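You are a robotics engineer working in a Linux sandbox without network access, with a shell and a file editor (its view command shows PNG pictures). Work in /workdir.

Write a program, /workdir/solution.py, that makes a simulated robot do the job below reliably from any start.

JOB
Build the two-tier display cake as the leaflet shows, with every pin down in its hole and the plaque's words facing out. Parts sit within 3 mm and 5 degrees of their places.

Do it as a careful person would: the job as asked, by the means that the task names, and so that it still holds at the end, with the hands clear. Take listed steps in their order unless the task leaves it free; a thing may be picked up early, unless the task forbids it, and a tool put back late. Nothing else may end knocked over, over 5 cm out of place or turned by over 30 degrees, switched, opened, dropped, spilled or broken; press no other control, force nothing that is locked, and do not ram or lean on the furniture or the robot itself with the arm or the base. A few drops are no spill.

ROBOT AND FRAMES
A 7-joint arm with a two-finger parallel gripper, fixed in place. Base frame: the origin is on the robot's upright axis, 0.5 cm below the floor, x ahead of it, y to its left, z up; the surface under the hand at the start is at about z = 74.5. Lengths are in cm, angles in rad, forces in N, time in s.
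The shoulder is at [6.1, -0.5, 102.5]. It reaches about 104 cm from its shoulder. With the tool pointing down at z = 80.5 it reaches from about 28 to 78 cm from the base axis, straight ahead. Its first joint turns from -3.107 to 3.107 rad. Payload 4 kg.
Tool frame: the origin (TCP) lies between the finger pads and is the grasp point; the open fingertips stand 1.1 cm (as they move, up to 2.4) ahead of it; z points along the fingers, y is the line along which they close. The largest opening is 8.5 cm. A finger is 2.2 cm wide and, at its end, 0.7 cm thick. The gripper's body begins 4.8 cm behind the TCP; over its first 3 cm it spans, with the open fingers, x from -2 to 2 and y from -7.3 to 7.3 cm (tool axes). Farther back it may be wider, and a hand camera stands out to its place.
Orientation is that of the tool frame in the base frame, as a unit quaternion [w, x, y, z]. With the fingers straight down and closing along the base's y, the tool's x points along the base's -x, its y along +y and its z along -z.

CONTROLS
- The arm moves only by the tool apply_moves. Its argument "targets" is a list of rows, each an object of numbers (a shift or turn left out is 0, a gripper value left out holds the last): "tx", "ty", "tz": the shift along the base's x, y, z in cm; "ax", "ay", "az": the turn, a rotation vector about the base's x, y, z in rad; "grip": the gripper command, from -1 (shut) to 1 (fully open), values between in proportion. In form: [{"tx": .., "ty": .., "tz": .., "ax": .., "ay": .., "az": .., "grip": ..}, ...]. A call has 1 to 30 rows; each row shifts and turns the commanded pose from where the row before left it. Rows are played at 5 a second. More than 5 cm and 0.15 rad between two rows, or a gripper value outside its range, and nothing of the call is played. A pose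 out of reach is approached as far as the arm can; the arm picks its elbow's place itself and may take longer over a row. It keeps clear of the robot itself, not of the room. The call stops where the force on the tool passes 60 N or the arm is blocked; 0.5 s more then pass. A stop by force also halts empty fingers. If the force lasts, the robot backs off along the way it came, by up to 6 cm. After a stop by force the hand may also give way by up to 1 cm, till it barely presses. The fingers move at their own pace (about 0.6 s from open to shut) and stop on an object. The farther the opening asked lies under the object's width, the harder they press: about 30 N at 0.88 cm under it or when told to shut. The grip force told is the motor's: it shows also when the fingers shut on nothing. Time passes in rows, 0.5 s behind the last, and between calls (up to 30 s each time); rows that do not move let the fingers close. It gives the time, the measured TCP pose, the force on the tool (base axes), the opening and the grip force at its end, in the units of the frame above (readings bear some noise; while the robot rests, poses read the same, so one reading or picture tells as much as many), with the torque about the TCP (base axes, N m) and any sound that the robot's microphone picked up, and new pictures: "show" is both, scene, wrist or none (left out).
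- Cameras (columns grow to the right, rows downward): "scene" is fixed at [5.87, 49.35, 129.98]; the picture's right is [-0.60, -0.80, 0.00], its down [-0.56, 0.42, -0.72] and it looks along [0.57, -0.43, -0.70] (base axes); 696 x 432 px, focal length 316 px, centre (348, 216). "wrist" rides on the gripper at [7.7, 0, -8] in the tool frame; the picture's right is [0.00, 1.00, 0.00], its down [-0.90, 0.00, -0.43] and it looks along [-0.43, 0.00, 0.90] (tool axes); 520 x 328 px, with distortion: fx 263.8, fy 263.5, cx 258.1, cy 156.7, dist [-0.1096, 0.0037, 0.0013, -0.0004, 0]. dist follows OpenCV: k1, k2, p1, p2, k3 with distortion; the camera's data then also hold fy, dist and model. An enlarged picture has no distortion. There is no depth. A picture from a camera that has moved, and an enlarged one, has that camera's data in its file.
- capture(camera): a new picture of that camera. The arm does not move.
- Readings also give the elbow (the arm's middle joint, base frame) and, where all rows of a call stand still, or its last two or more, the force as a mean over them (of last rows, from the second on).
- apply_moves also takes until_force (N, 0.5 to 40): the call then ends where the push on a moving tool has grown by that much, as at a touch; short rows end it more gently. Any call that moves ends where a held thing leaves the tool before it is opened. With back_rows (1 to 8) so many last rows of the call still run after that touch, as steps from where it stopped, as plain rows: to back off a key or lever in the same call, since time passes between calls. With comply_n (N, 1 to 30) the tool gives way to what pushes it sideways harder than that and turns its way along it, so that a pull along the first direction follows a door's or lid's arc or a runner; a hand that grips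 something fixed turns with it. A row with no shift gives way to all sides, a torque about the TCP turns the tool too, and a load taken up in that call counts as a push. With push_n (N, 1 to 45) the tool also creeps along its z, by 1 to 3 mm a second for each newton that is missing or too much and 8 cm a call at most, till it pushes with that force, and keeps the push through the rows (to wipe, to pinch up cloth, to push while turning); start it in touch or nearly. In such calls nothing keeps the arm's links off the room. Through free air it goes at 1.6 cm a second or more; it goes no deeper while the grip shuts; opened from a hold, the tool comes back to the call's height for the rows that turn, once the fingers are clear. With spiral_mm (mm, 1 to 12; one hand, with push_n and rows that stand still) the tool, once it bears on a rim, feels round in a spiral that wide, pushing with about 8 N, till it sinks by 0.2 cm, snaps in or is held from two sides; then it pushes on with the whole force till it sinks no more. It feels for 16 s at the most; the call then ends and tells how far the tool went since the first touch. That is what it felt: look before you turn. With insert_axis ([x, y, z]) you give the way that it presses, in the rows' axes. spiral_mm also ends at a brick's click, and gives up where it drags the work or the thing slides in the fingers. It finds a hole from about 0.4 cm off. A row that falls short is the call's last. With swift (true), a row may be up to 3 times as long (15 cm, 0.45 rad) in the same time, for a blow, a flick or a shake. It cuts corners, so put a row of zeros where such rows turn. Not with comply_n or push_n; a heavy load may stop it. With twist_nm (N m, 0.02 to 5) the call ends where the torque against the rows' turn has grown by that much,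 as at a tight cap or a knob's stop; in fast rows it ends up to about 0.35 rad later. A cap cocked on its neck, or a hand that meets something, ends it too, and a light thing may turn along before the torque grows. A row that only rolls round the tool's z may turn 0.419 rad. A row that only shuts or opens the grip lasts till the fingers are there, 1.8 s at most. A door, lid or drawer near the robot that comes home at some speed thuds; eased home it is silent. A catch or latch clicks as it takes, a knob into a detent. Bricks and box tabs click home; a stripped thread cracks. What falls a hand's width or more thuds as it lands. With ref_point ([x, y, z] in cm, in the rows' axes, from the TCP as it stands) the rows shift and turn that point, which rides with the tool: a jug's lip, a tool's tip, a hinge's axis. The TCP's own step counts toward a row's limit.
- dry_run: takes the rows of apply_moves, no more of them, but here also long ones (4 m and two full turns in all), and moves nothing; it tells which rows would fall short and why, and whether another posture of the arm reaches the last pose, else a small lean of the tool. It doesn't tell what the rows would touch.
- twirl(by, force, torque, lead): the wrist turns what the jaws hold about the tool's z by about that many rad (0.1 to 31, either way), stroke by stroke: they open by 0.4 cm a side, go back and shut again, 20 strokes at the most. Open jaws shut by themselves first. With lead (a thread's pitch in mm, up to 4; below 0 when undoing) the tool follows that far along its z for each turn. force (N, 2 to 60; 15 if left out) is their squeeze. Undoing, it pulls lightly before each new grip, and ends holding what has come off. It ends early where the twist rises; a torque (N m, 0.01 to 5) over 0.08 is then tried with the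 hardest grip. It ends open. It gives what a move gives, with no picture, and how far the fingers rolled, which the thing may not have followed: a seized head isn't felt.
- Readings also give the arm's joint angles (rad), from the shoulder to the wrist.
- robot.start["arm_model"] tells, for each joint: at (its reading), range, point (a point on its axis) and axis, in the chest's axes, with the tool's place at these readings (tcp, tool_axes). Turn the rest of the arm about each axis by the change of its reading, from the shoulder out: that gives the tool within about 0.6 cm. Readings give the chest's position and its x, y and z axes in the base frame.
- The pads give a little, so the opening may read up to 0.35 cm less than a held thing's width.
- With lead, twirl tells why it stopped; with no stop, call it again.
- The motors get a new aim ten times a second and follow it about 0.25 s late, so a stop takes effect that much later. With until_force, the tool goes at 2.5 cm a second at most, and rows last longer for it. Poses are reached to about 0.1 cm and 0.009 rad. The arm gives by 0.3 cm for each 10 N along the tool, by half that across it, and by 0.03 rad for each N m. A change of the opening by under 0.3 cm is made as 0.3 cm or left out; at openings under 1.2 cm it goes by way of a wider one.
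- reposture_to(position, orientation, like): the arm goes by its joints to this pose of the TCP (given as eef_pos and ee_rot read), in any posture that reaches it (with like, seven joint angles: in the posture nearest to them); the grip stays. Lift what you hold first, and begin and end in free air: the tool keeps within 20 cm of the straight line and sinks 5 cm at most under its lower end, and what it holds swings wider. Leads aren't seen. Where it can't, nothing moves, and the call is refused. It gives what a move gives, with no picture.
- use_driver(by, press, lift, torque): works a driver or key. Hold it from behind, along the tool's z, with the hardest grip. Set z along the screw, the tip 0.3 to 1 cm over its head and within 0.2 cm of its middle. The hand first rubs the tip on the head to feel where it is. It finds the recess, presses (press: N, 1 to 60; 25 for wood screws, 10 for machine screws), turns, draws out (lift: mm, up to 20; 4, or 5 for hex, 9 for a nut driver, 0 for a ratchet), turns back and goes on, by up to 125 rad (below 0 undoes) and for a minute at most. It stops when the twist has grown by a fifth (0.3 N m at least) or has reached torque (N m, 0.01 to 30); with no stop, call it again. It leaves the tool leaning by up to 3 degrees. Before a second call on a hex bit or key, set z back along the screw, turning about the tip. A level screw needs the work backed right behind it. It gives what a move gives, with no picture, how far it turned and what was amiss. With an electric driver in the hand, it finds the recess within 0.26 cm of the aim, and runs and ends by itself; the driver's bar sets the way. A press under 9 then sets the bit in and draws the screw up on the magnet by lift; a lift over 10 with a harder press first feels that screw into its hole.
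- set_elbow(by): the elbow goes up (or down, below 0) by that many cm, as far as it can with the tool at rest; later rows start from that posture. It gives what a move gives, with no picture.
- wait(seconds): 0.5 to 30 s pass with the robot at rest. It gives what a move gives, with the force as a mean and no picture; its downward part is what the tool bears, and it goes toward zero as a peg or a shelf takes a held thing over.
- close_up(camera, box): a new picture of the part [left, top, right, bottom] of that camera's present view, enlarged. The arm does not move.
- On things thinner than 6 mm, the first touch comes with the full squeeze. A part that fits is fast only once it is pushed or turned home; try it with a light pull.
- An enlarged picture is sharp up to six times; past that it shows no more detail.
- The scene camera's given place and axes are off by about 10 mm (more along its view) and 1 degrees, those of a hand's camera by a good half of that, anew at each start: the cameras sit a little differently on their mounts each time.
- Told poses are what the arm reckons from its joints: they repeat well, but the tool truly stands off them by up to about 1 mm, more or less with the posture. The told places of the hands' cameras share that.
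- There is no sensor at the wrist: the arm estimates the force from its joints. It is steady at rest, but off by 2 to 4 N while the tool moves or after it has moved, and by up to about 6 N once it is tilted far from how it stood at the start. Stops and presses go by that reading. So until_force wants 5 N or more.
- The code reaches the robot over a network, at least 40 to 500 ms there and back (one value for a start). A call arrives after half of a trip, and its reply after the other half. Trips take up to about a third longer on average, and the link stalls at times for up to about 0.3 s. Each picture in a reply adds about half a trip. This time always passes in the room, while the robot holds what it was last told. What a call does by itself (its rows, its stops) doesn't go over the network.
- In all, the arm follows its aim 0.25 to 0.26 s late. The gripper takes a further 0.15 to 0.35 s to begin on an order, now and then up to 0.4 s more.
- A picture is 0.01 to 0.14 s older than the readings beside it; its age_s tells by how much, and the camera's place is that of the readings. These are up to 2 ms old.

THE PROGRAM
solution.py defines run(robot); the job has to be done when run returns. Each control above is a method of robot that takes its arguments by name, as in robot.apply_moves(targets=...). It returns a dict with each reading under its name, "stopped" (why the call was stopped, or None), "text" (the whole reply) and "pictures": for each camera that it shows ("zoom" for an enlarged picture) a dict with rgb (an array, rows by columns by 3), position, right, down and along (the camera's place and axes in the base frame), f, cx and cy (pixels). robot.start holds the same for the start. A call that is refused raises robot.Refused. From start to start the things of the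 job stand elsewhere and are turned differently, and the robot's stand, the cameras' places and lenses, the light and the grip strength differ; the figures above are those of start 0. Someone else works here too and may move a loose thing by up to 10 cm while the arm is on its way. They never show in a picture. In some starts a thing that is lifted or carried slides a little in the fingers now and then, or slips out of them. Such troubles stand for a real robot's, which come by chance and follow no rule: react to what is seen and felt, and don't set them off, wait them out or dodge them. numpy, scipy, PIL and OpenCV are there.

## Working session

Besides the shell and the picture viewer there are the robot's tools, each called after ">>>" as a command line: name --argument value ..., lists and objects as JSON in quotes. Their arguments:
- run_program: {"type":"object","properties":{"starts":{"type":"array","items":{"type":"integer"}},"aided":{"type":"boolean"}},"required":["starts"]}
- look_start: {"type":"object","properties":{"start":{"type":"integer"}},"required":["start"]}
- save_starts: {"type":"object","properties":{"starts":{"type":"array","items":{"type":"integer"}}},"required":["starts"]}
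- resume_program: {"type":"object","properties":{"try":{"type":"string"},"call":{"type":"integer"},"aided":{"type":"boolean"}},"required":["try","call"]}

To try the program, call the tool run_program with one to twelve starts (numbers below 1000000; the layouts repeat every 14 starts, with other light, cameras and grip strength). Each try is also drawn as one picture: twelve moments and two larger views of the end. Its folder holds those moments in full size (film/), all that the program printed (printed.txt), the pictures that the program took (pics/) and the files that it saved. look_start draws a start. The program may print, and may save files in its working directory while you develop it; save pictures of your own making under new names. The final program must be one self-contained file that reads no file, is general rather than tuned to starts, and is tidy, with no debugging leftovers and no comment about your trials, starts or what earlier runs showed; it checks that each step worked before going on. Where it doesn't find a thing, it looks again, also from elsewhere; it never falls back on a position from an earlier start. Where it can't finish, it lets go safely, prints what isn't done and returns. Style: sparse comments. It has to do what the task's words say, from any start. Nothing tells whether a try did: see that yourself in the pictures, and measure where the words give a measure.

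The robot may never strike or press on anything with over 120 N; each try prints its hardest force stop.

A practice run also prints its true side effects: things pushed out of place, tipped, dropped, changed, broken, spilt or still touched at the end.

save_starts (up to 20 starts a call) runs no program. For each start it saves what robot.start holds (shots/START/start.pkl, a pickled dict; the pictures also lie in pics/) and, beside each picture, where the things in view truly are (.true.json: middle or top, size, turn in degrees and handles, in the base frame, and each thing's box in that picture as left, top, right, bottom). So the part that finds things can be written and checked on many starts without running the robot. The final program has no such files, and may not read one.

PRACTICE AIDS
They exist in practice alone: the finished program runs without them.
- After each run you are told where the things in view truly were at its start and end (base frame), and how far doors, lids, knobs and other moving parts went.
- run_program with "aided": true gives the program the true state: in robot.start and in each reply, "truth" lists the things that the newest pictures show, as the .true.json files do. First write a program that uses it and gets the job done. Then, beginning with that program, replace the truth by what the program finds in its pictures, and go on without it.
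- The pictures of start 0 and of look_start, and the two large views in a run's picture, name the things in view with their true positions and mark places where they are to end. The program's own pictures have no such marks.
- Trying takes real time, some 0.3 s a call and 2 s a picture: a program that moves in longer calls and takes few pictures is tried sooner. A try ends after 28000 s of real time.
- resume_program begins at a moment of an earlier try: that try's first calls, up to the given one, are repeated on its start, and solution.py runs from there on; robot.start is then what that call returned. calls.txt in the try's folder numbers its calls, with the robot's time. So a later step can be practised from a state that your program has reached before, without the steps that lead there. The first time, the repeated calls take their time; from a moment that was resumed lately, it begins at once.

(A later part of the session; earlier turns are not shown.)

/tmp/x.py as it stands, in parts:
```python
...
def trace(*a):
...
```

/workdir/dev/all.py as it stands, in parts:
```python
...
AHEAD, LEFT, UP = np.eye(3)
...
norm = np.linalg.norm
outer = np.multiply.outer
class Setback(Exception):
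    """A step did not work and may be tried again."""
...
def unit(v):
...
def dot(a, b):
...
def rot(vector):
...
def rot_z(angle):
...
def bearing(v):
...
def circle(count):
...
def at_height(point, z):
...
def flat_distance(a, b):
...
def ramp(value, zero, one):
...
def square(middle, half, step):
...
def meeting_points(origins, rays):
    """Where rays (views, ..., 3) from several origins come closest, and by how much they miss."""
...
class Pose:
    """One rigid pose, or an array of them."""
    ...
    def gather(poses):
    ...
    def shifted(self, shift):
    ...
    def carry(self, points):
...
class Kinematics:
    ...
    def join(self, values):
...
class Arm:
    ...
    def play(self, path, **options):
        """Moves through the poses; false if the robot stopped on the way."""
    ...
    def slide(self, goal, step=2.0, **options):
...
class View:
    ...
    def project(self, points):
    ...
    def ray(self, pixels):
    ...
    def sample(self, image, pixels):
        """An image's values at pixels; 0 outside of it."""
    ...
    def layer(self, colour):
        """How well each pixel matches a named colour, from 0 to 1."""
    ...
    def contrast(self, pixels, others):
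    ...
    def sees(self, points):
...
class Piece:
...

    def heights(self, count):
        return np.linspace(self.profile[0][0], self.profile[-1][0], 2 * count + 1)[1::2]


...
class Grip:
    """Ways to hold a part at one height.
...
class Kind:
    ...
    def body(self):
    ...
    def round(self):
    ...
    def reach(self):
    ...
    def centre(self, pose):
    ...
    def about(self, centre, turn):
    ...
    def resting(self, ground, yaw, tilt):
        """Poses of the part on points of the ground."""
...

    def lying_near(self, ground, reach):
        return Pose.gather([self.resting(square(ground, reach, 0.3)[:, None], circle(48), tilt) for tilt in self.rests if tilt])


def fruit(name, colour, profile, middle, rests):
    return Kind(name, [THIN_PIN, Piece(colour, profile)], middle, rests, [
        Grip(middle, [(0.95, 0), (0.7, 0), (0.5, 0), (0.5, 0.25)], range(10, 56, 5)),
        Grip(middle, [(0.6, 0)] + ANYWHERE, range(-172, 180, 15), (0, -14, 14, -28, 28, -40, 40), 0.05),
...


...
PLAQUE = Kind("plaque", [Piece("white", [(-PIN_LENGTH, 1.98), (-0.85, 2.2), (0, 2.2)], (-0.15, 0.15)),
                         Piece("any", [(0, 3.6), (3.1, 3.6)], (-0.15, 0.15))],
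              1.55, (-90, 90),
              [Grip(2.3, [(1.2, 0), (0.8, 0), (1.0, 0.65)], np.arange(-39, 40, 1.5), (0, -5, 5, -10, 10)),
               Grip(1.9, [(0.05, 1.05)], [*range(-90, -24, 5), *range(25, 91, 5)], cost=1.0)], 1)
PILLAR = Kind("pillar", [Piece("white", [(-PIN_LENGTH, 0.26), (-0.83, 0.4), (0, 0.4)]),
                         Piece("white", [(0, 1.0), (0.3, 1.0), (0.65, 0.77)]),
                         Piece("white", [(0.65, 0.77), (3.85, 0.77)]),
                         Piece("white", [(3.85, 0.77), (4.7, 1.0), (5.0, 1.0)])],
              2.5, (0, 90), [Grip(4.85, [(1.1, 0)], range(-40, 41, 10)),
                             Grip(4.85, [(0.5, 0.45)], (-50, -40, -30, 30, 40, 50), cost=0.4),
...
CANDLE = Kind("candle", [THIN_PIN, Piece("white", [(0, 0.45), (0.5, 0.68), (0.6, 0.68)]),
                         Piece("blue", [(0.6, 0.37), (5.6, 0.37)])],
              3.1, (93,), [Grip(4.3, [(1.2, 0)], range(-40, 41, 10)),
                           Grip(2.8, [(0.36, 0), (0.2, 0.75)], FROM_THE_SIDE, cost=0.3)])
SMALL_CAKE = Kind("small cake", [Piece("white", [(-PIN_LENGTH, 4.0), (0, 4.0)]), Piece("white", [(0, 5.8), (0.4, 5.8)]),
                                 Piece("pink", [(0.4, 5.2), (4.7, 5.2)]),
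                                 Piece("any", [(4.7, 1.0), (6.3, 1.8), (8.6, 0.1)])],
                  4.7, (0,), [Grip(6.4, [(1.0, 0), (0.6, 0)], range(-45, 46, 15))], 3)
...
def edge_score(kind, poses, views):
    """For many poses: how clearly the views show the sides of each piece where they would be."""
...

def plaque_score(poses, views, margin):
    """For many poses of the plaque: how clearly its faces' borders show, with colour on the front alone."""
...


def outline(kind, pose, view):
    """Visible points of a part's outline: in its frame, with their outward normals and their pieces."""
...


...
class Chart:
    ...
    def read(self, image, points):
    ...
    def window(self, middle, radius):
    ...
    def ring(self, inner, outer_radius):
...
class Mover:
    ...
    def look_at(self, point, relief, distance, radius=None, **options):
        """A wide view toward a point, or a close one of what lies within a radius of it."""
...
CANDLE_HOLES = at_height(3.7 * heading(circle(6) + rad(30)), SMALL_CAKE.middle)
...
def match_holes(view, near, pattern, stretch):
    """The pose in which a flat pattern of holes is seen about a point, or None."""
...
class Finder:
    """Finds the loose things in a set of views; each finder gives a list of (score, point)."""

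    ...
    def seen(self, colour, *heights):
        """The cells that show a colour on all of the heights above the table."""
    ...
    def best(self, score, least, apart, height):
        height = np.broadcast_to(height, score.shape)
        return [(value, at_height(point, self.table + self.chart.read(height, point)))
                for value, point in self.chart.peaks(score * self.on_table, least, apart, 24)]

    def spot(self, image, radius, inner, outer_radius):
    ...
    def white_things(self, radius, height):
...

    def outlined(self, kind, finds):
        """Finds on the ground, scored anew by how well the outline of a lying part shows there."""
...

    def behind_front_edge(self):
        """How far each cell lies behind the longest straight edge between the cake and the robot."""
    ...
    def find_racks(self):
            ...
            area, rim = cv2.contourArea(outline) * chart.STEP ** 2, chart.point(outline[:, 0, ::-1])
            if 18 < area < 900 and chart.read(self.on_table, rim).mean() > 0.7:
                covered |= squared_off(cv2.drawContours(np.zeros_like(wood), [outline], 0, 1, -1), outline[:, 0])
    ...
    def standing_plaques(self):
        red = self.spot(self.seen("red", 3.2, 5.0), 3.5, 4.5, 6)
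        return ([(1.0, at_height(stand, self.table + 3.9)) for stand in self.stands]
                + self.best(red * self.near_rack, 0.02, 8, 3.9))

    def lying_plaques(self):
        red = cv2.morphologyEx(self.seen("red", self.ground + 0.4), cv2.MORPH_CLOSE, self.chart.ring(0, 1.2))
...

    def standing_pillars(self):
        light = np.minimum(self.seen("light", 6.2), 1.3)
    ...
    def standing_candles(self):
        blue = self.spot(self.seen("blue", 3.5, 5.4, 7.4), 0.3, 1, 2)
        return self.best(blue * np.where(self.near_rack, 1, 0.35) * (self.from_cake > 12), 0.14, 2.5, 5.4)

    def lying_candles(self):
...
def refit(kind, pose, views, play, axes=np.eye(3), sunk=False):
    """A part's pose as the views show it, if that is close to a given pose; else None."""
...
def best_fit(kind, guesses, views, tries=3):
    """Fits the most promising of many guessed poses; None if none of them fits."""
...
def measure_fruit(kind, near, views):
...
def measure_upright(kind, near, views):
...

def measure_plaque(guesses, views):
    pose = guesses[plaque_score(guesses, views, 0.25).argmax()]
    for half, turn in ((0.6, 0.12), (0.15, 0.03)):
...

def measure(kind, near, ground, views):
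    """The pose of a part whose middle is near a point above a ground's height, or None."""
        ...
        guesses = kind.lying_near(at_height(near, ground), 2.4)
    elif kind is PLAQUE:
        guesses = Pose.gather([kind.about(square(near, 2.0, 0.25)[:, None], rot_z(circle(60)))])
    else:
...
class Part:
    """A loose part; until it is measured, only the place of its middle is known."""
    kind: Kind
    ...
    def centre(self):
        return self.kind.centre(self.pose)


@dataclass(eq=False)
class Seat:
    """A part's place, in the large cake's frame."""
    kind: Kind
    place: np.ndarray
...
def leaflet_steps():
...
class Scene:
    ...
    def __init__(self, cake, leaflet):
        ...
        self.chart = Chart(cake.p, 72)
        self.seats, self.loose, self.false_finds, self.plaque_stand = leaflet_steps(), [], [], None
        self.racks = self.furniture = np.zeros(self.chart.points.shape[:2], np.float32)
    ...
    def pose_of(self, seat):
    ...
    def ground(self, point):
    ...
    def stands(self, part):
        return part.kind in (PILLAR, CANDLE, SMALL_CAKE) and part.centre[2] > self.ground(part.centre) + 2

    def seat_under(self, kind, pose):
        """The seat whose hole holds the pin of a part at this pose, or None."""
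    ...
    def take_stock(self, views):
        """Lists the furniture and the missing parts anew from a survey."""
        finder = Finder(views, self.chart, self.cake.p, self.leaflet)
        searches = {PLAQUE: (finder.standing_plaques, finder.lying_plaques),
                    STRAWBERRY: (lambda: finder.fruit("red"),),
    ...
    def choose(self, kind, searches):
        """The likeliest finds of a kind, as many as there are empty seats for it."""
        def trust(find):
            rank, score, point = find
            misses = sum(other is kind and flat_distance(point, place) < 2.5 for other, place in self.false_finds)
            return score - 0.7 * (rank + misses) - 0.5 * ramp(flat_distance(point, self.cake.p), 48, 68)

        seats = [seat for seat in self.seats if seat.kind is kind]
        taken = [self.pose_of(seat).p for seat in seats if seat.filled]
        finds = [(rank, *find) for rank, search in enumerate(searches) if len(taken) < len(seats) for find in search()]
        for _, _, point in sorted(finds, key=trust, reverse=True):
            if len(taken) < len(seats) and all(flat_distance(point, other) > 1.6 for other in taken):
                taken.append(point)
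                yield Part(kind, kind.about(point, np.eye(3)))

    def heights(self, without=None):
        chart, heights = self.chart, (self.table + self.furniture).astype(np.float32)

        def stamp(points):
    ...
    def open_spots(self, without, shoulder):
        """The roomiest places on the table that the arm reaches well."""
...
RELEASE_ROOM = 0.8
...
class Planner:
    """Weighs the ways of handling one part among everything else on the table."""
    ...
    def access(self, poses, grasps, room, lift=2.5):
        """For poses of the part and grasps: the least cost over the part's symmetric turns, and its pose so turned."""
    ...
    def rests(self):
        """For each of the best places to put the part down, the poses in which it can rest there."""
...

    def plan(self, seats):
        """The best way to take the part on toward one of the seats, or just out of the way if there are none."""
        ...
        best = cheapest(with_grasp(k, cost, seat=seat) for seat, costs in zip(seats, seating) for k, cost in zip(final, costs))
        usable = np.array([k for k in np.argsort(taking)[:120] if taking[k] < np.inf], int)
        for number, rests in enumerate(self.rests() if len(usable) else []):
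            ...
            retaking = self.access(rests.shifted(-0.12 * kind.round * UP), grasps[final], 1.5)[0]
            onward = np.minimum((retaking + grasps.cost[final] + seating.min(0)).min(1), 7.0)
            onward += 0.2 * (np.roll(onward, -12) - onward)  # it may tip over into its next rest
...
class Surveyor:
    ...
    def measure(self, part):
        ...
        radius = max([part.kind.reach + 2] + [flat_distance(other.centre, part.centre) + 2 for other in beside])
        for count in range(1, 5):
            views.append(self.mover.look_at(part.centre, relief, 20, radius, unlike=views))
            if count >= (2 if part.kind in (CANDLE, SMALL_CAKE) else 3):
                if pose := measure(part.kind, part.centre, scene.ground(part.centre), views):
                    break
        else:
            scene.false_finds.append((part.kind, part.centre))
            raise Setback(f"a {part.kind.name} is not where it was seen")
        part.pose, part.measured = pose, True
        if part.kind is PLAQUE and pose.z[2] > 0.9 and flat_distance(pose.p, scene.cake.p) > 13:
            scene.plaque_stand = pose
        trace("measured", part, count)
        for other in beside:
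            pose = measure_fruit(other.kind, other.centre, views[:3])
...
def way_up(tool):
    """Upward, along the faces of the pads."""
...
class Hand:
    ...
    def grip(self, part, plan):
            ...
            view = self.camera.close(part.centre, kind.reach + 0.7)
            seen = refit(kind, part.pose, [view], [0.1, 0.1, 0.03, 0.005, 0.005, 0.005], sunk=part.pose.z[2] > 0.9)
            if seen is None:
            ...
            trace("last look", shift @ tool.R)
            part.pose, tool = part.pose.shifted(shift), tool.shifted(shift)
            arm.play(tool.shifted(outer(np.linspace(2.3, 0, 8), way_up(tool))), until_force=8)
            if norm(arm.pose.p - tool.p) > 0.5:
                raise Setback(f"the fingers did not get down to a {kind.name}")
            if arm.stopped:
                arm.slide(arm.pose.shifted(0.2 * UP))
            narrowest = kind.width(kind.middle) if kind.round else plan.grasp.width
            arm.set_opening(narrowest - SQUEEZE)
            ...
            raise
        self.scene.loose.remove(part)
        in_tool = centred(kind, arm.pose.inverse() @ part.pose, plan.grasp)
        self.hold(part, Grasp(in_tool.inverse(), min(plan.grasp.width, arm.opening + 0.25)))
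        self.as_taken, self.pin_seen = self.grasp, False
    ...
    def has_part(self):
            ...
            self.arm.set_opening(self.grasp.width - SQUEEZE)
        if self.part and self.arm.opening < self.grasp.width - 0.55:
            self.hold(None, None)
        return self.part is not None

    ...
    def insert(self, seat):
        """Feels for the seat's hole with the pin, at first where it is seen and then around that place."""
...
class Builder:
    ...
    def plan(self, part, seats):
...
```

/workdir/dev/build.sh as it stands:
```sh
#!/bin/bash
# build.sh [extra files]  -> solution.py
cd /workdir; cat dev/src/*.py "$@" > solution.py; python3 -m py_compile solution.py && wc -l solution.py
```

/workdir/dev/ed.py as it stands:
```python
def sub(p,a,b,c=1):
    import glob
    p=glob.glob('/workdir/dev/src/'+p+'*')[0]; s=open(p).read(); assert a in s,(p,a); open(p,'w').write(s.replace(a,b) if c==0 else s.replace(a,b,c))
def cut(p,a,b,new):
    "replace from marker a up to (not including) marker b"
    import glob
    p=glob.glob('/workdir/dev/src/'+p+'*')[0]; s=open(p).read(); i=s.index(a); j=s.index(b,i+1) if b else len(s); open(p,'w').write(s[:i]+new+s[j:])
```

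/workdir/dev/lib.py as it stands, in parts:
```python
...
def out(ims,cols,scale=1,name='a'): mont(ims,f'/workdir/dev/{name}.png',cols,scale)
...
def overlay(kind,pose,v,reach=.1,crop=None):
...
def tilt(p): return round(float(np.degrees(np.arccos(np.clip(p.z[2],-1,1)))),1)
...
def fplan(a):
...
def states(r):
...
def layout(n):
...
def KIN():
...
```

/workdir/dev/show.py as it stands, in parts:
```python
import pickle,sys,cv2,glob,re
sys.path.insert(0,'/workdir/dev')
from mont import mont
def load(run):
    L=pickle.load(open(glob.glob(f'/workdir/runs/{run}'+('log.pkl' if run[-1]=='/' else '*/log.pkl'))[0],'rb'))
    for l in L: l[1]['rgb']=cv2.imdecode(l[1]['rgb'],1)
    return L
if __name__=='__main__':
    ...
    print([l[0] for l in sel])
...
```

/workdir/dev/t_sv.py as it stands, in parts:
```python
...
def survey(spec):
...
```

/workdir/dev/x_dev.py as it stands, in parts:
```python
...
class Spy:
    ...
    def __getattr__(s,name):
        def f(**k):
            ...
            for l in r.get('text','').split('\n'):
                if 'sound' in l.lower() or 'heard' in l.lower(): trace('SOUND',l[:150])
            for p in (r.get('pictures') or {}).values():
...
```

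View /workdir/dev/a.png

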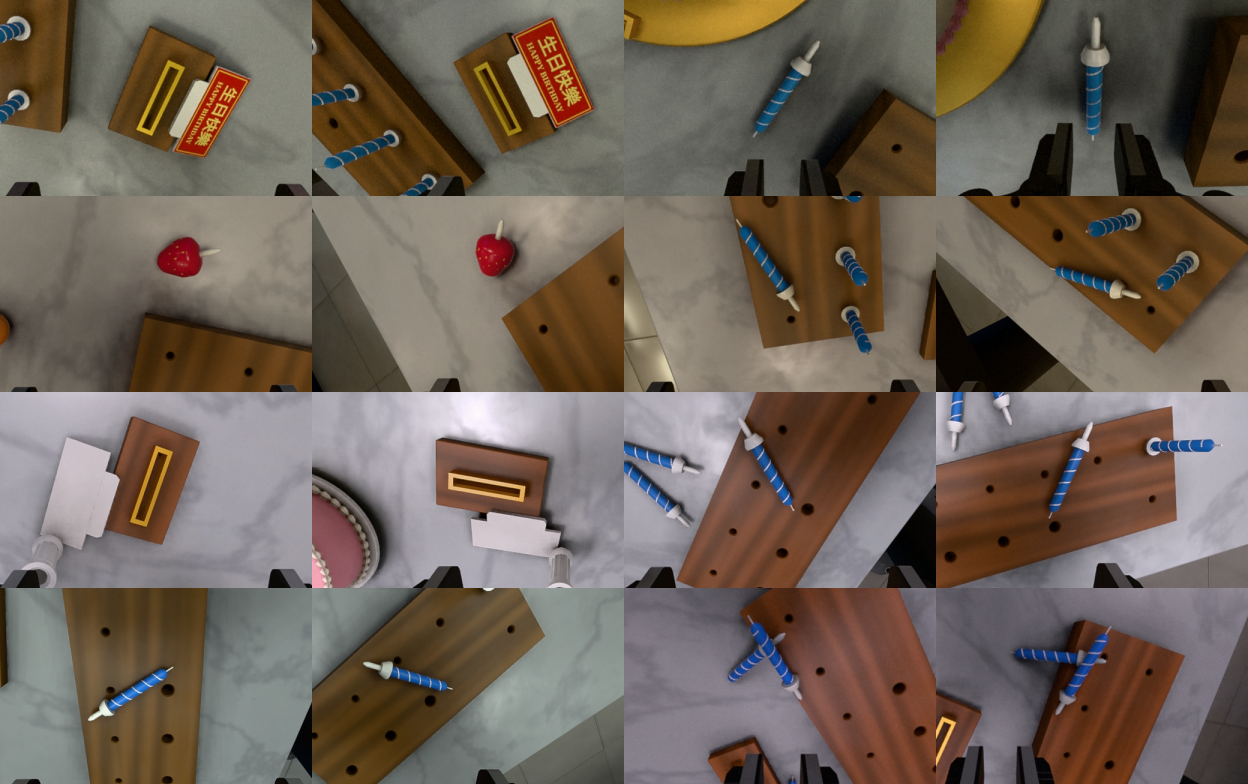

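```bash
cd /workdir && grep -E '^ *(769|770|771)\b' runs/023_start37/calls.txt | cut -c1-400; cat > /tmp/t.py <<'EOF'
import sys; sys.path.insert(0,'/workdir/dev')
from t_sv import *
f=lambda L,t:' '.join(f'{s:.2f}({p[0]:.0f},{p[1]:.0f},{p[2]-t:.1f})' for s,p in sorted(L,key=lambda x:-x[0])[:6])
ims=[]
for spec in('023/37:126','023/46:131','023/48:132'):
    r,sc,views,F=survey(spec); print(spec,'S',f(F.standing_plaques(),sc.table),'L',f(F.lying_plaques(),sc.table))
    im=ortho(views,sc.chart,sc.table+1); c=np.array(Pose(*states(r)[1]['part'][0][1]).p); ims.append(cv2.resize(im[sc.chart.window(c,14)][::-1,::-1],(300,300)))
out(ims,3)
for spec in('023/37:820','023/44:833','023/45:658','023/46:1060','023/47:700','023/48:870'):
    r,sc,views,F=survey(spec); print(spec,'S',f(F.standing_candles(),sc.table),'L',f(F.lying_candles(),sc.table))
EOF
python3 /tmp/t.py
```

```text
769 1475.5 s close_up
770 1477.8 s apply_moves
771 1479.4 s apply_moves
023/37:126 S 1.00(54,-22,3.9) 0.06(37,47,3.9) 0.03(58,-23,3.9) L 0.74(45,13,8.0) 0.71(51,8,8.0) 0.70(53,23,8.0) 0.67(47,19,8.0) 0.66(51,23,8.0) 0.63(32,-4,0.2)
023/46:131 S 1.00(66,14,3.8) 0.09(65,15,3.8) 0.08(13,70,3.8) L 0.71(50,51,7.8) 0.70(34,17,0.0) 0.68(48,52,7.8) 0.68(39,65,0.0) 0.68(52,46,7.8) 0.67(40,48,7.8)
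023/48:132 S 1.00(68,22,3.9) 0.08(19,80,3.9) L 0.69(41,10,0.1) 0.66(50,50,7.9) 0.65(54,55,7.9) 0.64(57,36,0.1) 0.62(8,52,0.1) 0.61(48,47,7.9)
023/37:820 S 0.31(41,-27,5.5) 0.25(42,-14,5.5) L 0.95(41,-12,2.9) 0.84(43,4,0.6) 0.58(40,-28,0.6) 0.43(48,5,0.6) 0.41(42,-9,2.9) 0.26(40,4,0.6)
023/44:833 S 0.25(52,22,5.5) 0.16(60,11,5.5) 0.16(36,64,5.5) 0.14(47,8,5.5) L 0.93(47,8,2.9) 0.70(52,23,0.6) 0.65(58,13,0.6) 0.42(50,5,2.9) 0.37(50,17,0.6) 0.37(20,29,0.6)
023/45:658 S 0.91(64,-23,5.4) 0.31(57,-18,5.4) 0.29(59,-15,5.4) L 1.01(59,-15,2.9) 0.92(41,4,0.6) 0.43(61,-11,2.9) 0.40(40,5,0.6) 0.36(57,-18,2.9) 0.35(42,1,0.6)
023/46:1060 S 0.31(48,10,5.4) 0.16(64,17,5.4) L 0.98(47,11,2.9) 0.68(64,19,0.6) 0.48(51,8,2.9) 0.33(43,13,0.6)
023/47:700 S 0.37(56,10,5.4) 0.24(57,7,5.4) 0.23(54,23,5.4) 0.19(54,26,5.4) L 0.74(56,9,0.6) 0.69(54,26,0.6) 0.44(55,29,0.6) 0.44(55,9,2.9) 0.43(57,8,2.9) 0.40(59,11,0.6)
023/48:870 S 0.72(52,14,5.4) 0.27(46,19,5.4) 0.26(49,19,5.4) L 0.90(47,20,2.9) 0.77(50,30,0.6) 0.46(52,21,2.9) 0.44(55,29,0.6) 0.42(46,30,0.6) 0.38(51,27,0.6)
```

View /workdir/dev/a.png

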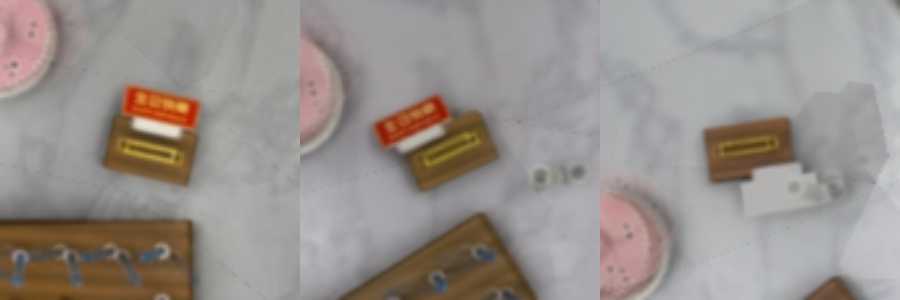

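```bash
cd /workdir/dev && python3 - <<'EOF'
from ed import *
cut('40_','''
    def lying_near(self''','''

def fruit(''','')
cut('40_','def plaque_score','def outline(','''def plaque_score(poses, views, margin=0.25):
    """For many poses of the plaque: how clearly its faces' borders show, with colour on the front alone."""
    border = np.array([(a, b) for a in (-1, 1) for b in (-0.9, -0.45, 0, 0.45, 0.9)])
    border = np.r_[border, border[:, ::-1]]
    x, y, z = PLAQUE.body.points.max(0)
    faces = [(AHEAD, [x, 0, z / 2], UP, z / 2), (-AHEAD, [-x, 0, z / 2], UP, z / 2), (UP, [0, 0, z], AHEAD, x)]
    total = 0
    for view, (normal, middle, across, half) in product(views, faces):
        inside, outside = (view.project(poses.carry(middle + border * np.maximum([y + shift, half + shift], 0) @ [LEFT, across]))
                           for shift in (-margin, margin))
        plain = view.sample(view.layer("white"), inside)
        fits = 1 - plain if normal[0] > 0 else plain
        score = view.sample(view.free, outside) * (fits * view.contrast(inside, outside) + fits - 1)
        total = total + ramp(dot(unit(view.origin - poses.p), poses.R @ normal), 0, 0.3) * score.mean(1)
    return total


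def fallen_plaque_score(poses, views, margin=0.25):
    """For many poses of the plaque: how clearly its outline shows around an even white back or a red front."""
    y, z, way = np.transpose([(0.9, 3.1, 1), (2.8, 3.1, 1), (3.6, 2.5, 0), (3.6, 1.5, 0), (3.6, 0.6, 0), (3.0, 0, -1),
                              (2.2, -0.55, 0), (1.5, -1.2, -1), (0.5, -1.2, -1)])
    points, normals = (np.r_[half, half * [-1, 1]] @ [LEFT, UP] for half in (np.c_[y, z], np.c_[way == 0, way]))
    on_face, total = points[:, 2] >= 0, 0
    for view in views:
        inside, outside = (view.project(poses.carry(points + shift * normals)) for shift in (-margin, margin))
        within = view.project(poses.carry(points * 0.6 + 0.6 * UP))
        front = (dot(view.origin - poses.p, poses.x) > 0)[:, None]
        plain = view.sample(view.layer("white"), inside)
        edge = (np.where(front & on_face, 1 - plain, plain) * view.sample(view.free, outside) * view.contrast(inside, outside)) ** 0.5
        red = ramp(view.sample(view.layer("red"), within).mean(1), 0, 0.3)
        even = 1 - view.contrast(within, np.roll(inside, 4, 1)).mean(1)
        total = total + edge.mean(1) * np.where(front[:, 0], red, even)
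    return total / len(views)


def lying_score(kind, poses, views):
    return fallen_plaque_score(poses, views) if kind is PLAQUE else edge_score(kind, poses, views)


def lying_poses(kind, spots, views, leaning=True):
    """The likeliest poses of a part that lies flat, or leans on something, on one of some spots; the best first."""
    tilts = [tilt + lean for tilt in kind.rests if tilt for lean in (range(-56, 57, 14) if leaning else [0])]
    layers = (Pose.gather([kind.resting(spots[:, None], circle(48), tilt)]) for tilt in tilts)
    poses = Pose.gather([layer[np.argsort(-lying_score(kind, layer, views[-1:]))[:400]] for layer in layers])
    return poses[np.argsort(-lying_score(kind, poses, views))]


''')
cut('72_','    def outlined(','    def behind_front','''    def outlined(self, kind, finds, reach=1.5):
        """Finds on the ground, scored anew by how well the outline of a lying part shows within some reach."""
        scored = []
        for blob, point in finds:
            views = sorted((view for view in self.views if view.sees(square(point, reach, reach)).all()),
                           key=lambda view: -norm(view.origin - point))[-3:]
            if views:
                grounds = self.table + np.unique(self.ground[self.chart.window(point, reach)])
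                spots = np.vstack([square(at_height(point, z), reach, max(0.3, reach / 15)) for z in grounds])
                best = lying_poses(kind, spots, views, leaning=reach > 2)[:1]
                scored.append((lying_score(kind, best, views)[0] + min(blob, 0.25), kind.centre(best)[0]))
        return scored

''')
sub('72_','''    def standing_pillars(''','''    def fallen_plaque(self, lost_at):
        return [(2 * score, point) for score, point in self.outlined(PLAQUE, [(0, at_height(lost_at, self.table))], 7)]

    def standing_pillars(''')
sub('72_','''        return self.best(blue * np.where(self.near_rack, 1, 0.35) * (self.from_cake > 12), 0.14, 2.5, 5.4)''','''        finds = self.best(blue * np.where(self.near_rack, 1, 0.6) * (self.from_cake > 12), 0.2, 2.5, 5.4)
        return [(4 * (score - 0.42), point) for score, point in finds]''')
cut('74_','def measure(kind',None,'''def measure_fallen_plaque(pose, views):
    steps = np.random.default_rng(0).normal(size=(2, 4000, 3))
    for size in (0.25, 0.18, 0.12, 0.08, 0.05):
        guesses = PLAQUE.about(PLAQUE.centre(pose) + size * steps[0], pose.R @ rot(size * steps[1] * [0.25, 0.6, 0.4]))
        scores = fallen_plaque_score(guesses, views, max(size, 0.08))
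        pose = guesses[scores.argmax()]
    trace("fallen", scores.max())
    return refit(PLAQUE, pose, views, [0.1, 0.1, 0.1, 0.02, 0.02, 0.02]) if scores.max() > 0.4 else None


def measure(kind, near, grounds, views):
    """The pose of a part whose middle is near a point, or None; it lies on one of the grounds, if any are given."""
    if kind.round:
        return measure_fruit(kind, near, views)
    if kind is SMALL_CAKE:
        top = next(filter(None, (match_holes(view, near, CANDLE_HOLES, 0.08) for view in views)), None)
        return top and refit(kind, kind.about(top.p, top.R), views, [1, 1, 0.3, 0.02, 0.02, 1])
    if not grounds:
        return measure_plaque(near, views) if kind is PLAQUE else measure_upright(kind, near, views)
    guesses = lying_poses(kind, np.vstack([square(at_height(near, z), 2.4, 0.3) for z in grounds]), views)
    return measure_fallen_plaque(guesses[0], views) if kind is PLAQUE else best_fit(kind, guesses, views)


''')
sub('74_','''def measure_plaque(guesses, views):
    pose = guesses[plaque_score(guesses, views, 0.25).argmax()]''','''def measure_plaque(near, views):
    guesses = Pose.gather([PLAQUE.about(square(near, 2.0, 0.25)[:, None], rot_z(circle(60)))])
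    pose = guesses[plaque_score(guesses, views).argmax()]''')
sub('76_','''        return part.kind in (PILLAR, CANDLE, SMALL_CAKE) and part.centre[2] > self.ground(part.centre) + 2''','''        return part.kind in (PILLAR, CANDLE, SMALL_CAKE) and part.pose.z[2] > 0.9''')
EOF
grep -n "stands(\|\.ground(" src/*.py
```

```text
src/76_scene.py:49:    def stands(self, part):
src/76_scene.py:117:                            key=lambda part: (not self.stands(part), norm(part.centre[:2])))
src/76_scene.py:155:            if part.measured or self.stands(part):
src/85_survey.py:103:                if pose := measure(part.kind, part.centre, scene.ground(part.centre), views):
```

```bash
cd /workdir/dev && python3 - <<'EOF'
from ed import *
sub('76_','''        return self.kind.centre(self.pose)

''','''        return self.kind.centre(self.pose)

    @property
    def upright(self):
        return self.pose.z[2] > 0.9

''')
sub('76_','until it is measured, only the place of its middle is known.','until it is measured, its pose is rough and its turn unknown.')
cut('76_','    def stands(','    def seat_under','')
sub('76_','(not self.stands(part), norm(part.centre[:2]))','(not part.upright, norm(part.centre[:2]))')
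sub('76_','if part.measured or self.stands(part):','if part.measured or part.upright and part.kind in (PILLAR, CANDLE, SMALL_CAKE):')
sub('76_','''self.seats, self.loose, self.false_finds, self.plaque_stand = leaflet_steps(), [], [], None''','''self.seats, self.loose, self.false_finds = leaflet_steps(), [], []
        self.plaque_stand, self.lost_at = None, {}''')
sub('76_','''{PLAQUE: (finder.standing_plaques, finder.lying_plaques),''','''{PLAQUE: (finder.standing_plaques, lambda: finder.lying_plaques(self.lost_at.get(PLAQUE))),''')
cut('76_','        def trust(find)','    def heights(','''        def trust(find):
            score, part = find
            misses = sum(other.kind is kind and other.upright == part.upright and flat_distance(other.centre, part.centre) < 2.5
                         for other in self.false_finds)
            return score - 0.7 * misses - 0.5 * ramp(flat_distance(part.centre, self.cake.p), 48, 68)

        seats = [seat for seat in self.seats if seat.kind is kind]
        taken = [kind.centre(self.pose_of(seat)) for seat in seats if seat.filled]
        finds = [(score - 0.7 * rank, Part(kind, kind.about(middle.p, middle.R)))
                 for rank, search in enumerate(searches) if len(taken) < len(seats) for score, middle in search()]
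        for _, part in sorted(finds, key=trust, reverse=True):
            if len(taken) < len(seats) and all(flat_distance(part.centre, other) > 1.6 for other in taken):
                taken.append(part.centre)
                yield part

''')
sub('72_','each finder gives a list of (score, point).','each finder gives a list of (score, pose of the middle).')
sub('72_','''[(value, at_height(point, self.table + self.chart.read(height, point)))''','''[(value, Pose(at_height(point, self.table + self.chart.read(height, point))))''')
sub('72_','''        for blob, point in finds:
            views''','''        for blob, point in ((blob, find.p) for blob, find in finds):
            views''')
sub('72_','min(blob, 0.25), kind.centre(best)[0]))','min(blob, 0.25), Pose(kind.centre(best), best.R)[0]))')
sub('72_','(1.0, at_height(stand, self.table + 3.9))','(1.0, Pose(at_height(stand, self.table + 3.9)))')
cut('72_','    def lying_plaques','    def standing_pillars','''    def lying_plaques(self, lost_at):
        red = cv2.morphologyEx(self.seen("red", self.ground + 0.4), cv2.MORPH_CLOSE, self.chart.ring(0, 1.2))
        finds = self.outlined(PLAQUE, self.best(self.spot(red, 3.2, 4.2, 5), 0.2, 8, self.ground) + self.white_things(1.2, 0.2))
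        if lost_at is not None:
            finds += [(3.2 * score, find) for score, find in self.outlined(PLAQUE, [(0, Pose(at_height(lost_at, self.table)))], 7)]
        return finds

''')
sub('72_','if 18 < area < 900','if 12 < area < 900')
sub('85_','''        for count in range(1, 5):
            views.append(self.mover.look_at(part.centre, relief, 20, radius, unlike=views))
            if count >= (2 if part.kind in (CANDLE, SMALL_CAKE) else 3):
                if pose := measure(part.kind, part.centre, scene.ground(part.centre), views):''','''        grounds = {scene.ground(point) for point in square(part.centre, 2.4, 1.2) if not part.upright}
        for count in range(1, 5):
            views.append(self.mover.look_at(part.centre, relief, 20, radius, unlike=views))
            if count >= (2 if part.upright and part.kind in (CANDLE, SMALL_CAKE) else 3):
                if pose := measure(part.kind, part.centre, grounds, views):''')
sub('85_','scene.false_finds.append((part.kind, part.centre))','scene.false_finds.append(Part(part.kind, part.pose))')
sub('85_','if part.kind is PLAQUE and pose.z[2] > 0.9 and','if part.kind is PLAQUE and part.upright and')
sub('90_','sunk=part.pose.z[2] > 0.9)','sunk=part.upright)')
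sub('90_','''self.arm.opening < self.grasp.width - 0.55:
''','''self.arm.opening < self.grasp.width - 0.55:
            self.scene.lost_at[self.part.kind] = self.arm.pose.p
''')
sub('90_','''        self.scene.loose.remove(part)
        in_tool''','''        self.scene.loose.remove(part)
        self.scene.lost_at.pop(kind, None)
        in_tool''')
EOF
cd ..; cat > dev/t_fall.py <<'EOF'
from t_sv import *
import lib
lib.trace=print
f=lambda L,t:' '.join(f'{s:.2f}({q.p[0]:.0f},{q.p[1]:.0f},{q.p[2]-t:.1f},{tilt(q):.0f})' for s,q in sorted(L,key=lambda x:-x[0])[:4])
ims=[]
for spec,ii in(('023/37:126',(54,55,56)),('023/46:131',None),('023/48:132',(54,55,56))):
    r,sc,views,F=survey(spec); c=np.array(Pose(*states(r)[1]['part'][0][1]).p)+[1,.5,0]; t=time.time()
    L=F.lying_plaques(c); print(spec,f(L,sc.table),round(time.time()-t)); q=max(L,key=lambda x:x[0])[1]
    V=[r.view(i) for i in range(54,136) if 'measure' in r.L[i][0] and r.view(i).sees(square(q.p,3,3)).all()][:3]
    if len(V)<3: continue
    t=time.time(); p=measure(PLAQUE,q.p,{sc.ground(x) for x in square(q.p,2.4,1.2)},V); print(p and (PLAQUE.centre(p)-sc.table*UP,tilt(p)),round(time.time()-t))
    ims+=[overlay(PLAQUE,p,v,crop=260) for v in V]
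out(ims,3)
EOF
python3 dev/t_fall.py
```

```text
023/37:126 1.90(56,-20,2.0,48) 0.65(38,47,0.2,90) 0.64(48,20,8.0,90) 0.64(59,18,8.0,90) 14
fallen 0.6120264
(array([ 57.79, -23.09,   0.75]), 114.7) 3
023/46:131 2.57(67,15,0.7,118) 0.87(67,15,0.0,90) 0.64(39,47,7.8,90) 0.63(50,51,7.8,90) 13
023/48:132 1.89(64,19,0.5,104) 0.68(64,19,0.1,90) 0.64(20,82,0.1,90) 0.61(52,51,7.9,90) 13
fallen 0.5741477
(array([63.89, 18.77,  0.72]), 112.6) 3
```

View /workdir/dev/a.png

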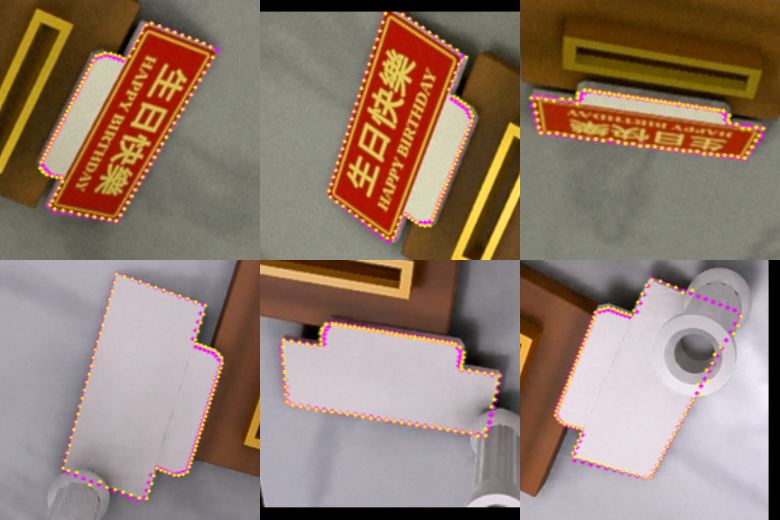

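```bash
cd /workdir/dev && python3 - <<'EOF'
from ed import *
sub('40_','''        inside, outside = (view.project(poses.carry(points + shift * normals)) for shift in (-margin, margin))
        within = view.project(poses.carry(points * 0.6 + 0.6 * UP))
        front = (dot(view.origin - poses.p, poses.x) > 0)[:, None]
''','''        front = (dot(view.origin - poses.p, poses.x) > 0)[:, None]
        face = poses.shifted(np.where(front, 0.15, -0.15) * poses.x)
        inside, outside = (view.project(face.carry(points + shift * normals)) for shift in (-margin, margin))
        within = view.project(face.carry(0.6 * (points + UP)))
''')
sub('72_','view.sees(square(point, reach, reach)).all()','view.sees(square(point, reach / 2, reach)).all()')
sub('40_','''Grip(1.9, [(0.05, 1.05)], [*range(-90, -24, 5), *range(25, 91, 5)], cost=1.0)], 1)''','''Grip(1.9, [(0.05, 1.05), (0.5, 0.6)], [*range(-100, -24, 5), *range(25, 101, 5)], cost=1.0)], 1)''')
cut('80_','        if kind is PLAQUE:\n            return [scene','    def plan(','''        stand = [scene.plaque_stand @ Pose(R=rot_z(circle(2)))] if kind is PLAQUE and scene.plaque_stand else []
        return stand + [Pose.gather([kind.resting(spot, circle(12), tilt) for tilt in kind.rests])
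                        for spot in scene.open_spots(self.part, self.kin.shoulder)]

''')
EOF
cd ..; cat >> dev/t_fall.py <<'EOF'
EOF
sed -i 's/^    ims+=\[overlay(PLAQUE.*/&\n    sc.loose=[x for x in sc.loose if x.kind is not PLAQUE]; sc.plaque_stand=Pose(*states(r)[1]["part"][0][1]); [print(fplan(Planner(r.kin,sc,Part(PLAQUE,p,True),sp).plan(sc.seats[:1]))) for sp in(1,.6)]/' dev/t_fall.py; python3 dev/t_fall.py
cat > /tmp/t.py <<'EOF'
import sys; sys.path.insert(0,'/workdir/dev')
from t_sv import *
ims=[]
for spec,ii in(('023/46:605',range(253,256)),('023/48:820',range(336,339)),('023/45:555',range(218,221)),('023/47:590',range(221,224)),('023/37:825',range(341,344)),('023/44:720',range(280,283))):
    r,sc,views,F=survey(spec); V=[r.view(i) for i in ii]; c=meeting_points([v.origin for v in V],np.array([v.ray(v.size/2) for v in V]))[0]
    q=min(F.lying_candles(),key=lambda x:flat_distance(x[1].p,c)-5*x[0])[1]; t=time.time()
    p=measure(CANDLE,q.p,{sc.ground(x) for x in square(q.p,2.4,1.2)},V)
    T=[x for v in V for x in v.truth if 'birthday candle' in x['name'] and x['tilt']>20]
    print(spec,p and (CANDLE.centre(p)-sc.table*UP,tilt(p),T and min([(np.array(x['centre'])-p.p-2.5*p.z,x['tilt']) for x in T],key=lambda x:norm(x[0]))),round(time.time()-t))
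    ims+=[overlay(CANDLE,p,V[0],crop=220)]
out(ims,6)
EOF
python3 /tmp/t.py
```

```text
023/37:126 1.70(58,-22,0.9,118) 0.66(38,47,0.2,90) 0.64(59,18,8.0,90) 0.62(68,39,0.2,90) 16
fallen 0.6088205
(array([ 57.75, -23.08,   0.66]), 110.6) 3
cost 13.20 lean 21 gamma -90 skew 0 gc 2.71 room 1.3 HOP [ 67.23 -24.59  74.8 ] tilt 90.0
cost 13.20 lean 21 gamma -90 skew 0 gc 2.71 room 1.3 HOP [ 67.23 -24.59  74.8 ] tilt 90.0
023/46:131 2.66(67,15,0.7,118) 0.83(67,15,0.0,90) 0.63(50,51,7.8,90) 0.62(19,34,0.0,90) 14
023/48:132 1.89(64,19,0.5,104) 0.70(64,19,0.1,90) 0.65(20,82,0.1,90) 0.60(43,47,7.9,90) 13
fallen 0.5748546
(array([63.9 , 18.79,  0.57]), 109.3) 3
NONE
NONE
023/46:605 (array([46.68, 10.74,  2.83]), 93.2, (array([ 0.32, -0.2 , -0.12]), 93)) 2
023/48:820 (array([47.22, 19.39,  2.94]), 93.3, (array([ 4.08,  8.28, -2.29]), 93)) 2
023/45:555 (array([ 58.94, -15.3 ,   2.93]), 93.4, (array([-18.  ,  18.82,  -2.34]), 93)) 1
023/47:590 (array([56.14,  9.42,  3.87]), 71.6, (array([ 1.86,  0.29, -1.65]), 119)) 2
023/37:825 (array([ 41.36, -12.21,   2.95]), 93.3, (array([ -1.52, -14.2 ,  -0.84]), 119)) 1
023/44:720 None 1
```

```bash
cd /workdir && cat > /tmp/t.py <<'EOF'
import sys; sys.path.insert(0,'/workdir/dev')
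from lib import *
kin=KIN()
for n in (28,31,37):
    sc=layout(n); pl=[x for x in sc.loose if x.kind is PLAQUE][0]; sc.loose.remove(pl); sc.plaque_stand=Pose(at_height(pl.pose.p,sc.table+2.35),rot_z(bearing(sc.leaflet.x)))
    spot=sc.open_spots(None,kin.shoulder)[0]
    for tl in(90,-90):
        for yaw in(0,2,4):
            p=PLAQUE.resting(spot,np.array(yaw*1.),tl); print(n,'up' if p.x[2]>0 else 'dn',yaw,fplan(Planner(kin,sc,Part(PLAQUE,p,True),1).plan(sc.seats[:1])))
EOF
python3 /tmp/t.py
```

```text
28 dn 0 NONE
28 dn 2 NONE
28 dn 4 NONE
28 up 0 NONE
28 up 2 NONE
28 up 4 NONE
31 dn 0 cost 13.20 lean 0 gamma -90 skew 0 gc 2.71 room 1.3 HOP [38.33 33.61 75.16] tilt 90.0
31 dn 2 cost 13.14 lean 0 gamma 90 skew 0 gc 2.71 room 1.3 HOP [39.11 36.5  75.16] tilt 90.0
31 dn 4 cost 13.20 lean 0 gamma 90 skew 0 gc 2.71 room 1.3 HOP [38.33 33.61 75.16] tilt 90.0
31 up 0 cost 13.20 lean 0 gamma 90 skew 0 gc 2.71 room 1.3 HOP [39.11 36.5  75.16] tilt 90.0
31 up 2 cost 13.14 lean 0 gamma 90 skew 0 gc 2.71 room 1.3 HOP [39.11 36.5  75.16] tilt 90.0
31 up 4 cost 13.20 lean 0 gamma -90 skew 0 gc 2.71 room 1.3 HOP [37.56 36.5  75.16] tilt 90.0
37 dn 0 NONE
37 dn 2 NONE
37 dn 4 NONE
37 up 0 NONE
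37 up 2 NONE
37 up 4 NONE
```

```bash
cd /workdir/dev && python3 - <<'EOF'
from ed import *
sub('90_','''            part.pose, tool = part.pose.shifted(shift), tool.shifted(shift)
            arm.play(tool.shifted(outer(np.linspace(2.3, 0, 8), way_up(tool))), until_force=8)
            if norm(arm.pose.p - tool.p) > 0.5:
                raise Setback(f"the fingers did not get down to a {kind.name}")
            if arm.stopped:
                arm.slide(arm.pose.shifted(0.2 * UP))
''','''            flat = kind in (PLAQUE, CANDLE) and not part.upright  # the fingertips have to brush the ground
            part.pose, tool = part.pose.shifted(shift), tool.shifted(shift - 0.15 * flat * UP)
            arm.play(tool.shifted(outer(np.linspace(2.3, 0, 8), way_up(tool))), until_force=8)
            if not arm.stopped and norm(arm.pose.p - tool.p) > 0.25:
                arm.slide(tool, 0.3, until_force=8)
            if norm(arm.pose.p - tool.p) > 0.5:
                raise Setback(f"the fingers did not get down to a {kind.name}")
            if arm.stopped and not flat:
                arm.slide(arm.pose.shifted(0.2 * UP))
''')
sub('85_','''        part.pose, part.measured = pose, True
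        if part.kind is PLAQUE''','''        part.pose, part.measured = pose, True
        if part.kind in (PLAQUE, CANDLE) and not part.upright:
            lowest = pose.carry(part.kind.points)[:, 2].min()
            part.pose = pose.shifted(np.clip(min((z - lowest for z in grounds or [lowest]), key=abs), -0.2, 0.2) * UP)
        if part.kind is PLAQUE''')
sub('40_','[(0.05, 1.05), (0.5, 0.6)]','[(0.03, 1.07), (0.5, 0.6)]')
EOF
cd ..; python3 - <<'EOF'
s=open('dev/x_dev.py').read()
s=s.replace("""                if 'sound' in l.lower()""","""                if 'short' in l and name=='apply_moves': trace('SHORT',l[max(l.index('short')-60,0):][:200])
                if 'sound' in l.lower()""")
open('dev/x_dev.py','w').write(s)
EOF
python3 /tmp/t.py
```

```text
28 dn 0 cost 14.02 lean 10 gamma -100 skew 0 gc 2.75 room 1.3 HOP [26.24 67.18 73.88] tilt 90.0
28 dn 2 cost 13.59 lean 10 gamma -100 skew 0 gc 2.75 room 1.3 HOP [26.24 67.18 73.88] tilt 90.0
28 dn 4 cost 13.19 lean 10 gamma 80 skew 0 gc 2.75 room 1.3 HOP [27.02 70.07 73.88] tilt 90.0
28 up 0 cost 13.72 lean 25 gamma 65 skew 0 gc 2.75 room 1.3 HOP [28.36 69.3  73.88] tilt 90.0
28 up 2 cost 13.23 lean 15 gamma 75 skew 0 gc 2.75 room 1.3 HOP [28.36 69.3  73.88] tilt 90.0
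28 up 4 cost 13.44 lean 10 gamma -100 skew 0 gc 2.75 room 1.3 HOP [27.02 66.97 73.88] tilt 90.0
31 dn 0 cost 13.18 lean 0 gamma -90 skew 0 gc 2.75 room 1.3 HOP [38.33 33.61 75.16] tilt 90.0
31 dn 2 cost 13.13 lean 0 gamma -90 skew 0 gc 2.75 room 1.3 HOP [37.56 36.5  75.16] tilt 90.0
31 dn 4 cost 13.18 lean 5 gamma 95 skew 0 gc 2.75 room 1.3 HOP [39.11 33.82 75.16] tilt 90.0
31 up 0 cost 13.18 lean 0 gamma 90 skew 0 gc 2.75 room 1.3 HOP [39.11 36.5  75.16] tilt 90.0
31 up 2 cost 13.13 lean 0 gamma 90 skew 0 gc 2.75 room 1.3 HOP [39.11 36.5  75.16] tilt 90.0
31 up 4 cost 13.18 lean 10 gamma -80 skew 0 gc 2.75 room 1.3 HOP [36.99 35.93 75.16] tilt 90.0
37 dn 0 cost 13.13 lean 0 gamma -90 skew 0 gc 2.75 room 1.3 HOP [ 61.73 -33.09  74.74] tilt 90.0
37 dn 2 cost 13.13 lean 0 gamma 90 skew 0 gc 2.75 room 1.3 HOP [ 61.73 -33.09  74.74] tilt 90.0
37 dn 4 cost 7.09 lean 60 gamma 30 skew 0 gc 2.75 room 1.3 HOP [ 53.64 -21.88  76.94] tilt 0.0
37 up 0 cost 13.13 lean 0 gamma 90 skew 0 gc 2.75 room 1.3 HOP [ 64.41 -31.54  74.74] tilt 90.0
37 up 2 cost 13.13 lean 0 gamma -90 skew 0 gc 2.75 room 1.3 HOP [ 64.41 -31.54  74.74] tilt 90.0
37 up 4 cost 13.13 lean 0 gamma 90 skew 0 gc 2.75 room 1.3 HOP [ 64.62 -32.32  74.74] tilt 90.0
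```

```bash
cd /workdir/dev && python3 - <<'EOF'
from ed import *
sub('40_','''*range(25, 101, 5)], cost=1.0)''','''*range(25, 101, 5)], cost=-0.4)''')
sub('80_','''        usable = np.array(''','''        if kind is PLAQUE and self.scene.plaque_stand and not self.part.upright:
            seating = np.r_[seating, 1 + self.access(self.rests()[0], grasps[final], RELEASE_ROOM)[0]]
        usable = np.array(''')
EOF
cd ..; sed -i 's/print(n,.up.*/print(n,"up" if p.x[2]>0 else "dn",yaw,*[fplan(Planner(kin,sc,Part(PLAQUE,p,True),sp).plan(sc.seats[:1])).replace("skew 0 ","") for sp in(.6,)])/' /tmp/t.py; python3 /tmp/t.py
```

```text
28 dn 0 cost 12.25 lean 0 gamma -90 gc 1.35 room 1.3 HOP [ 67.02 -28.53  73.88] tilt 90.0
28 dn 2 cost 12.04 lean 10 gamma -100 gc 1.35 room 1.3 HOP [ 67.02 -28.53  73.88] tilt 90.0
28 dn 4 cost 11.42 lean 10 gamma 80 gc 1.35 room 1.3 HOP [ 67.02 -28.53  73.88] tilt 90.0
28 up 0 cost 11.93 lean 30 gamma 60 gc 1.35 room 1.3 HOP [ 73.27 -23.28  73.88] tilt 90.0
28 up 2 cost 11.44 lean 15 gamma 75 gc 1.35 room 1.3 HOP [ 74.61 -20.95  73.88] tilt 90.0
28 up 4 cost 11.88 lean 10 gamma -100 gc 1.35 room 1.3 HOP [ 67.02 -28.53  73.88] tilt 90.0
31 dn 0 cost 10.50 lean 10 gamma -80 gc 1.35 room 1.3 HOP [39.67 34.38 75.16] tilt 90.0
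31 dn 2 cost 8.10 lean 55 gamma 35 gc 1.35 room 1.3 HOP [ 72.34 -14.25  77.36] tilt 0.0
31 dn 4 cost 10.43 lean 5 gamma 95 gc 1.35 room 1.3 HOP [39.67 34.38 75.16] tilt 90.0
31 up 0 cost 10.45 lean 5 gamma 95 gc 1.35 room 1.3 HOP [39.67 34.38 75.16] tilt 90.0
31 up 2 cost 10.34 lean 30 gamma 60 gc 1.35 room 1.3 HOP [44.88 64.16 75.16] tilt 90.0
31 up 4 cost 10.32 lean 30 gamma -60 gc 1.35 room 1.3 HOP [44.88 64.16 75.16] tilt 90.0
37 dn 0 cost 8.90 lean 0 gamma -90 gc 1.35 room 1.3 HOP [ 54.79 -36.66  74.74] tilt 90.0
37 dn 2 cost 6.97 lean 60 gamma 30 gc 1.35 room 1.3 HOP [ 53.64 -21.88  76.94] tilt 0.0
37 dn 4 cost 5.45 lean 65 gamma 25 gc 1.35 room 1.3 HOP [ 53.64 -21.88  76.94] tilt 0.0
37 up 0 cost 8.90 lean 0 gamma 90 gc 1.35 room 1.3 HOP [ 54.79 -36.66  74.74] tilt 90.0
37 up 2 cost 8.90 lean 0 gamma -90 gc 1.35 room 1.3 HOP [ 54.79 -36.66  74.74] tilt 90.0
37 up 4 cost 8.90 lean 0 gamma 90 gc 1.35 room 1.3 HOP [ 54.79 -36.66  74.74] tilt 90.0
```

```bash
cd /workdir/dev && python3 - <<'EOF'
from ed import *
sub('80_','np.minimum((retaking + grasps.cost[final] + seating.min(0)).min(1), 7.0)','np.interp((retaking + grasps.cost[final] + seating.min(0)).min(1), [0, 6, 15], [0, 6, 7.5])')
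EOF
cd ..
dev/build.sh dev/x_dev.py; cat > /tmp/t.py <<'EOF'
import sys; sys.path.insert(0,'/workdir/dev')
from t_sv import *
for spec in('023/46:60','022/29:60','023/47:700'):
    r,sc,views,F=survey(spec); old=sc.loose; t=time.time(); sc.take_stock(views)
    print(len(old),len(sc.loose),[(p.kind.name,p.centre,p.upright) for p in sc.loose if min(norm(p.centre-o.centre) for o in old)>.6],time.time()-t)
EOF
python3 /tmp/t.py
```

```text
2276 solution.py
20 20 [] 18.420368671417236
20 20 [] 13.161548614501953
12 12 [('candle', array([56.16,  9.34, 77.75]), np.False_), ('candle', array([53.86, 25.79, 75.45]), np.False_), ('candle', array([55.31, 28.89, 75.45]), np.False_)] 7.399781703948975
```

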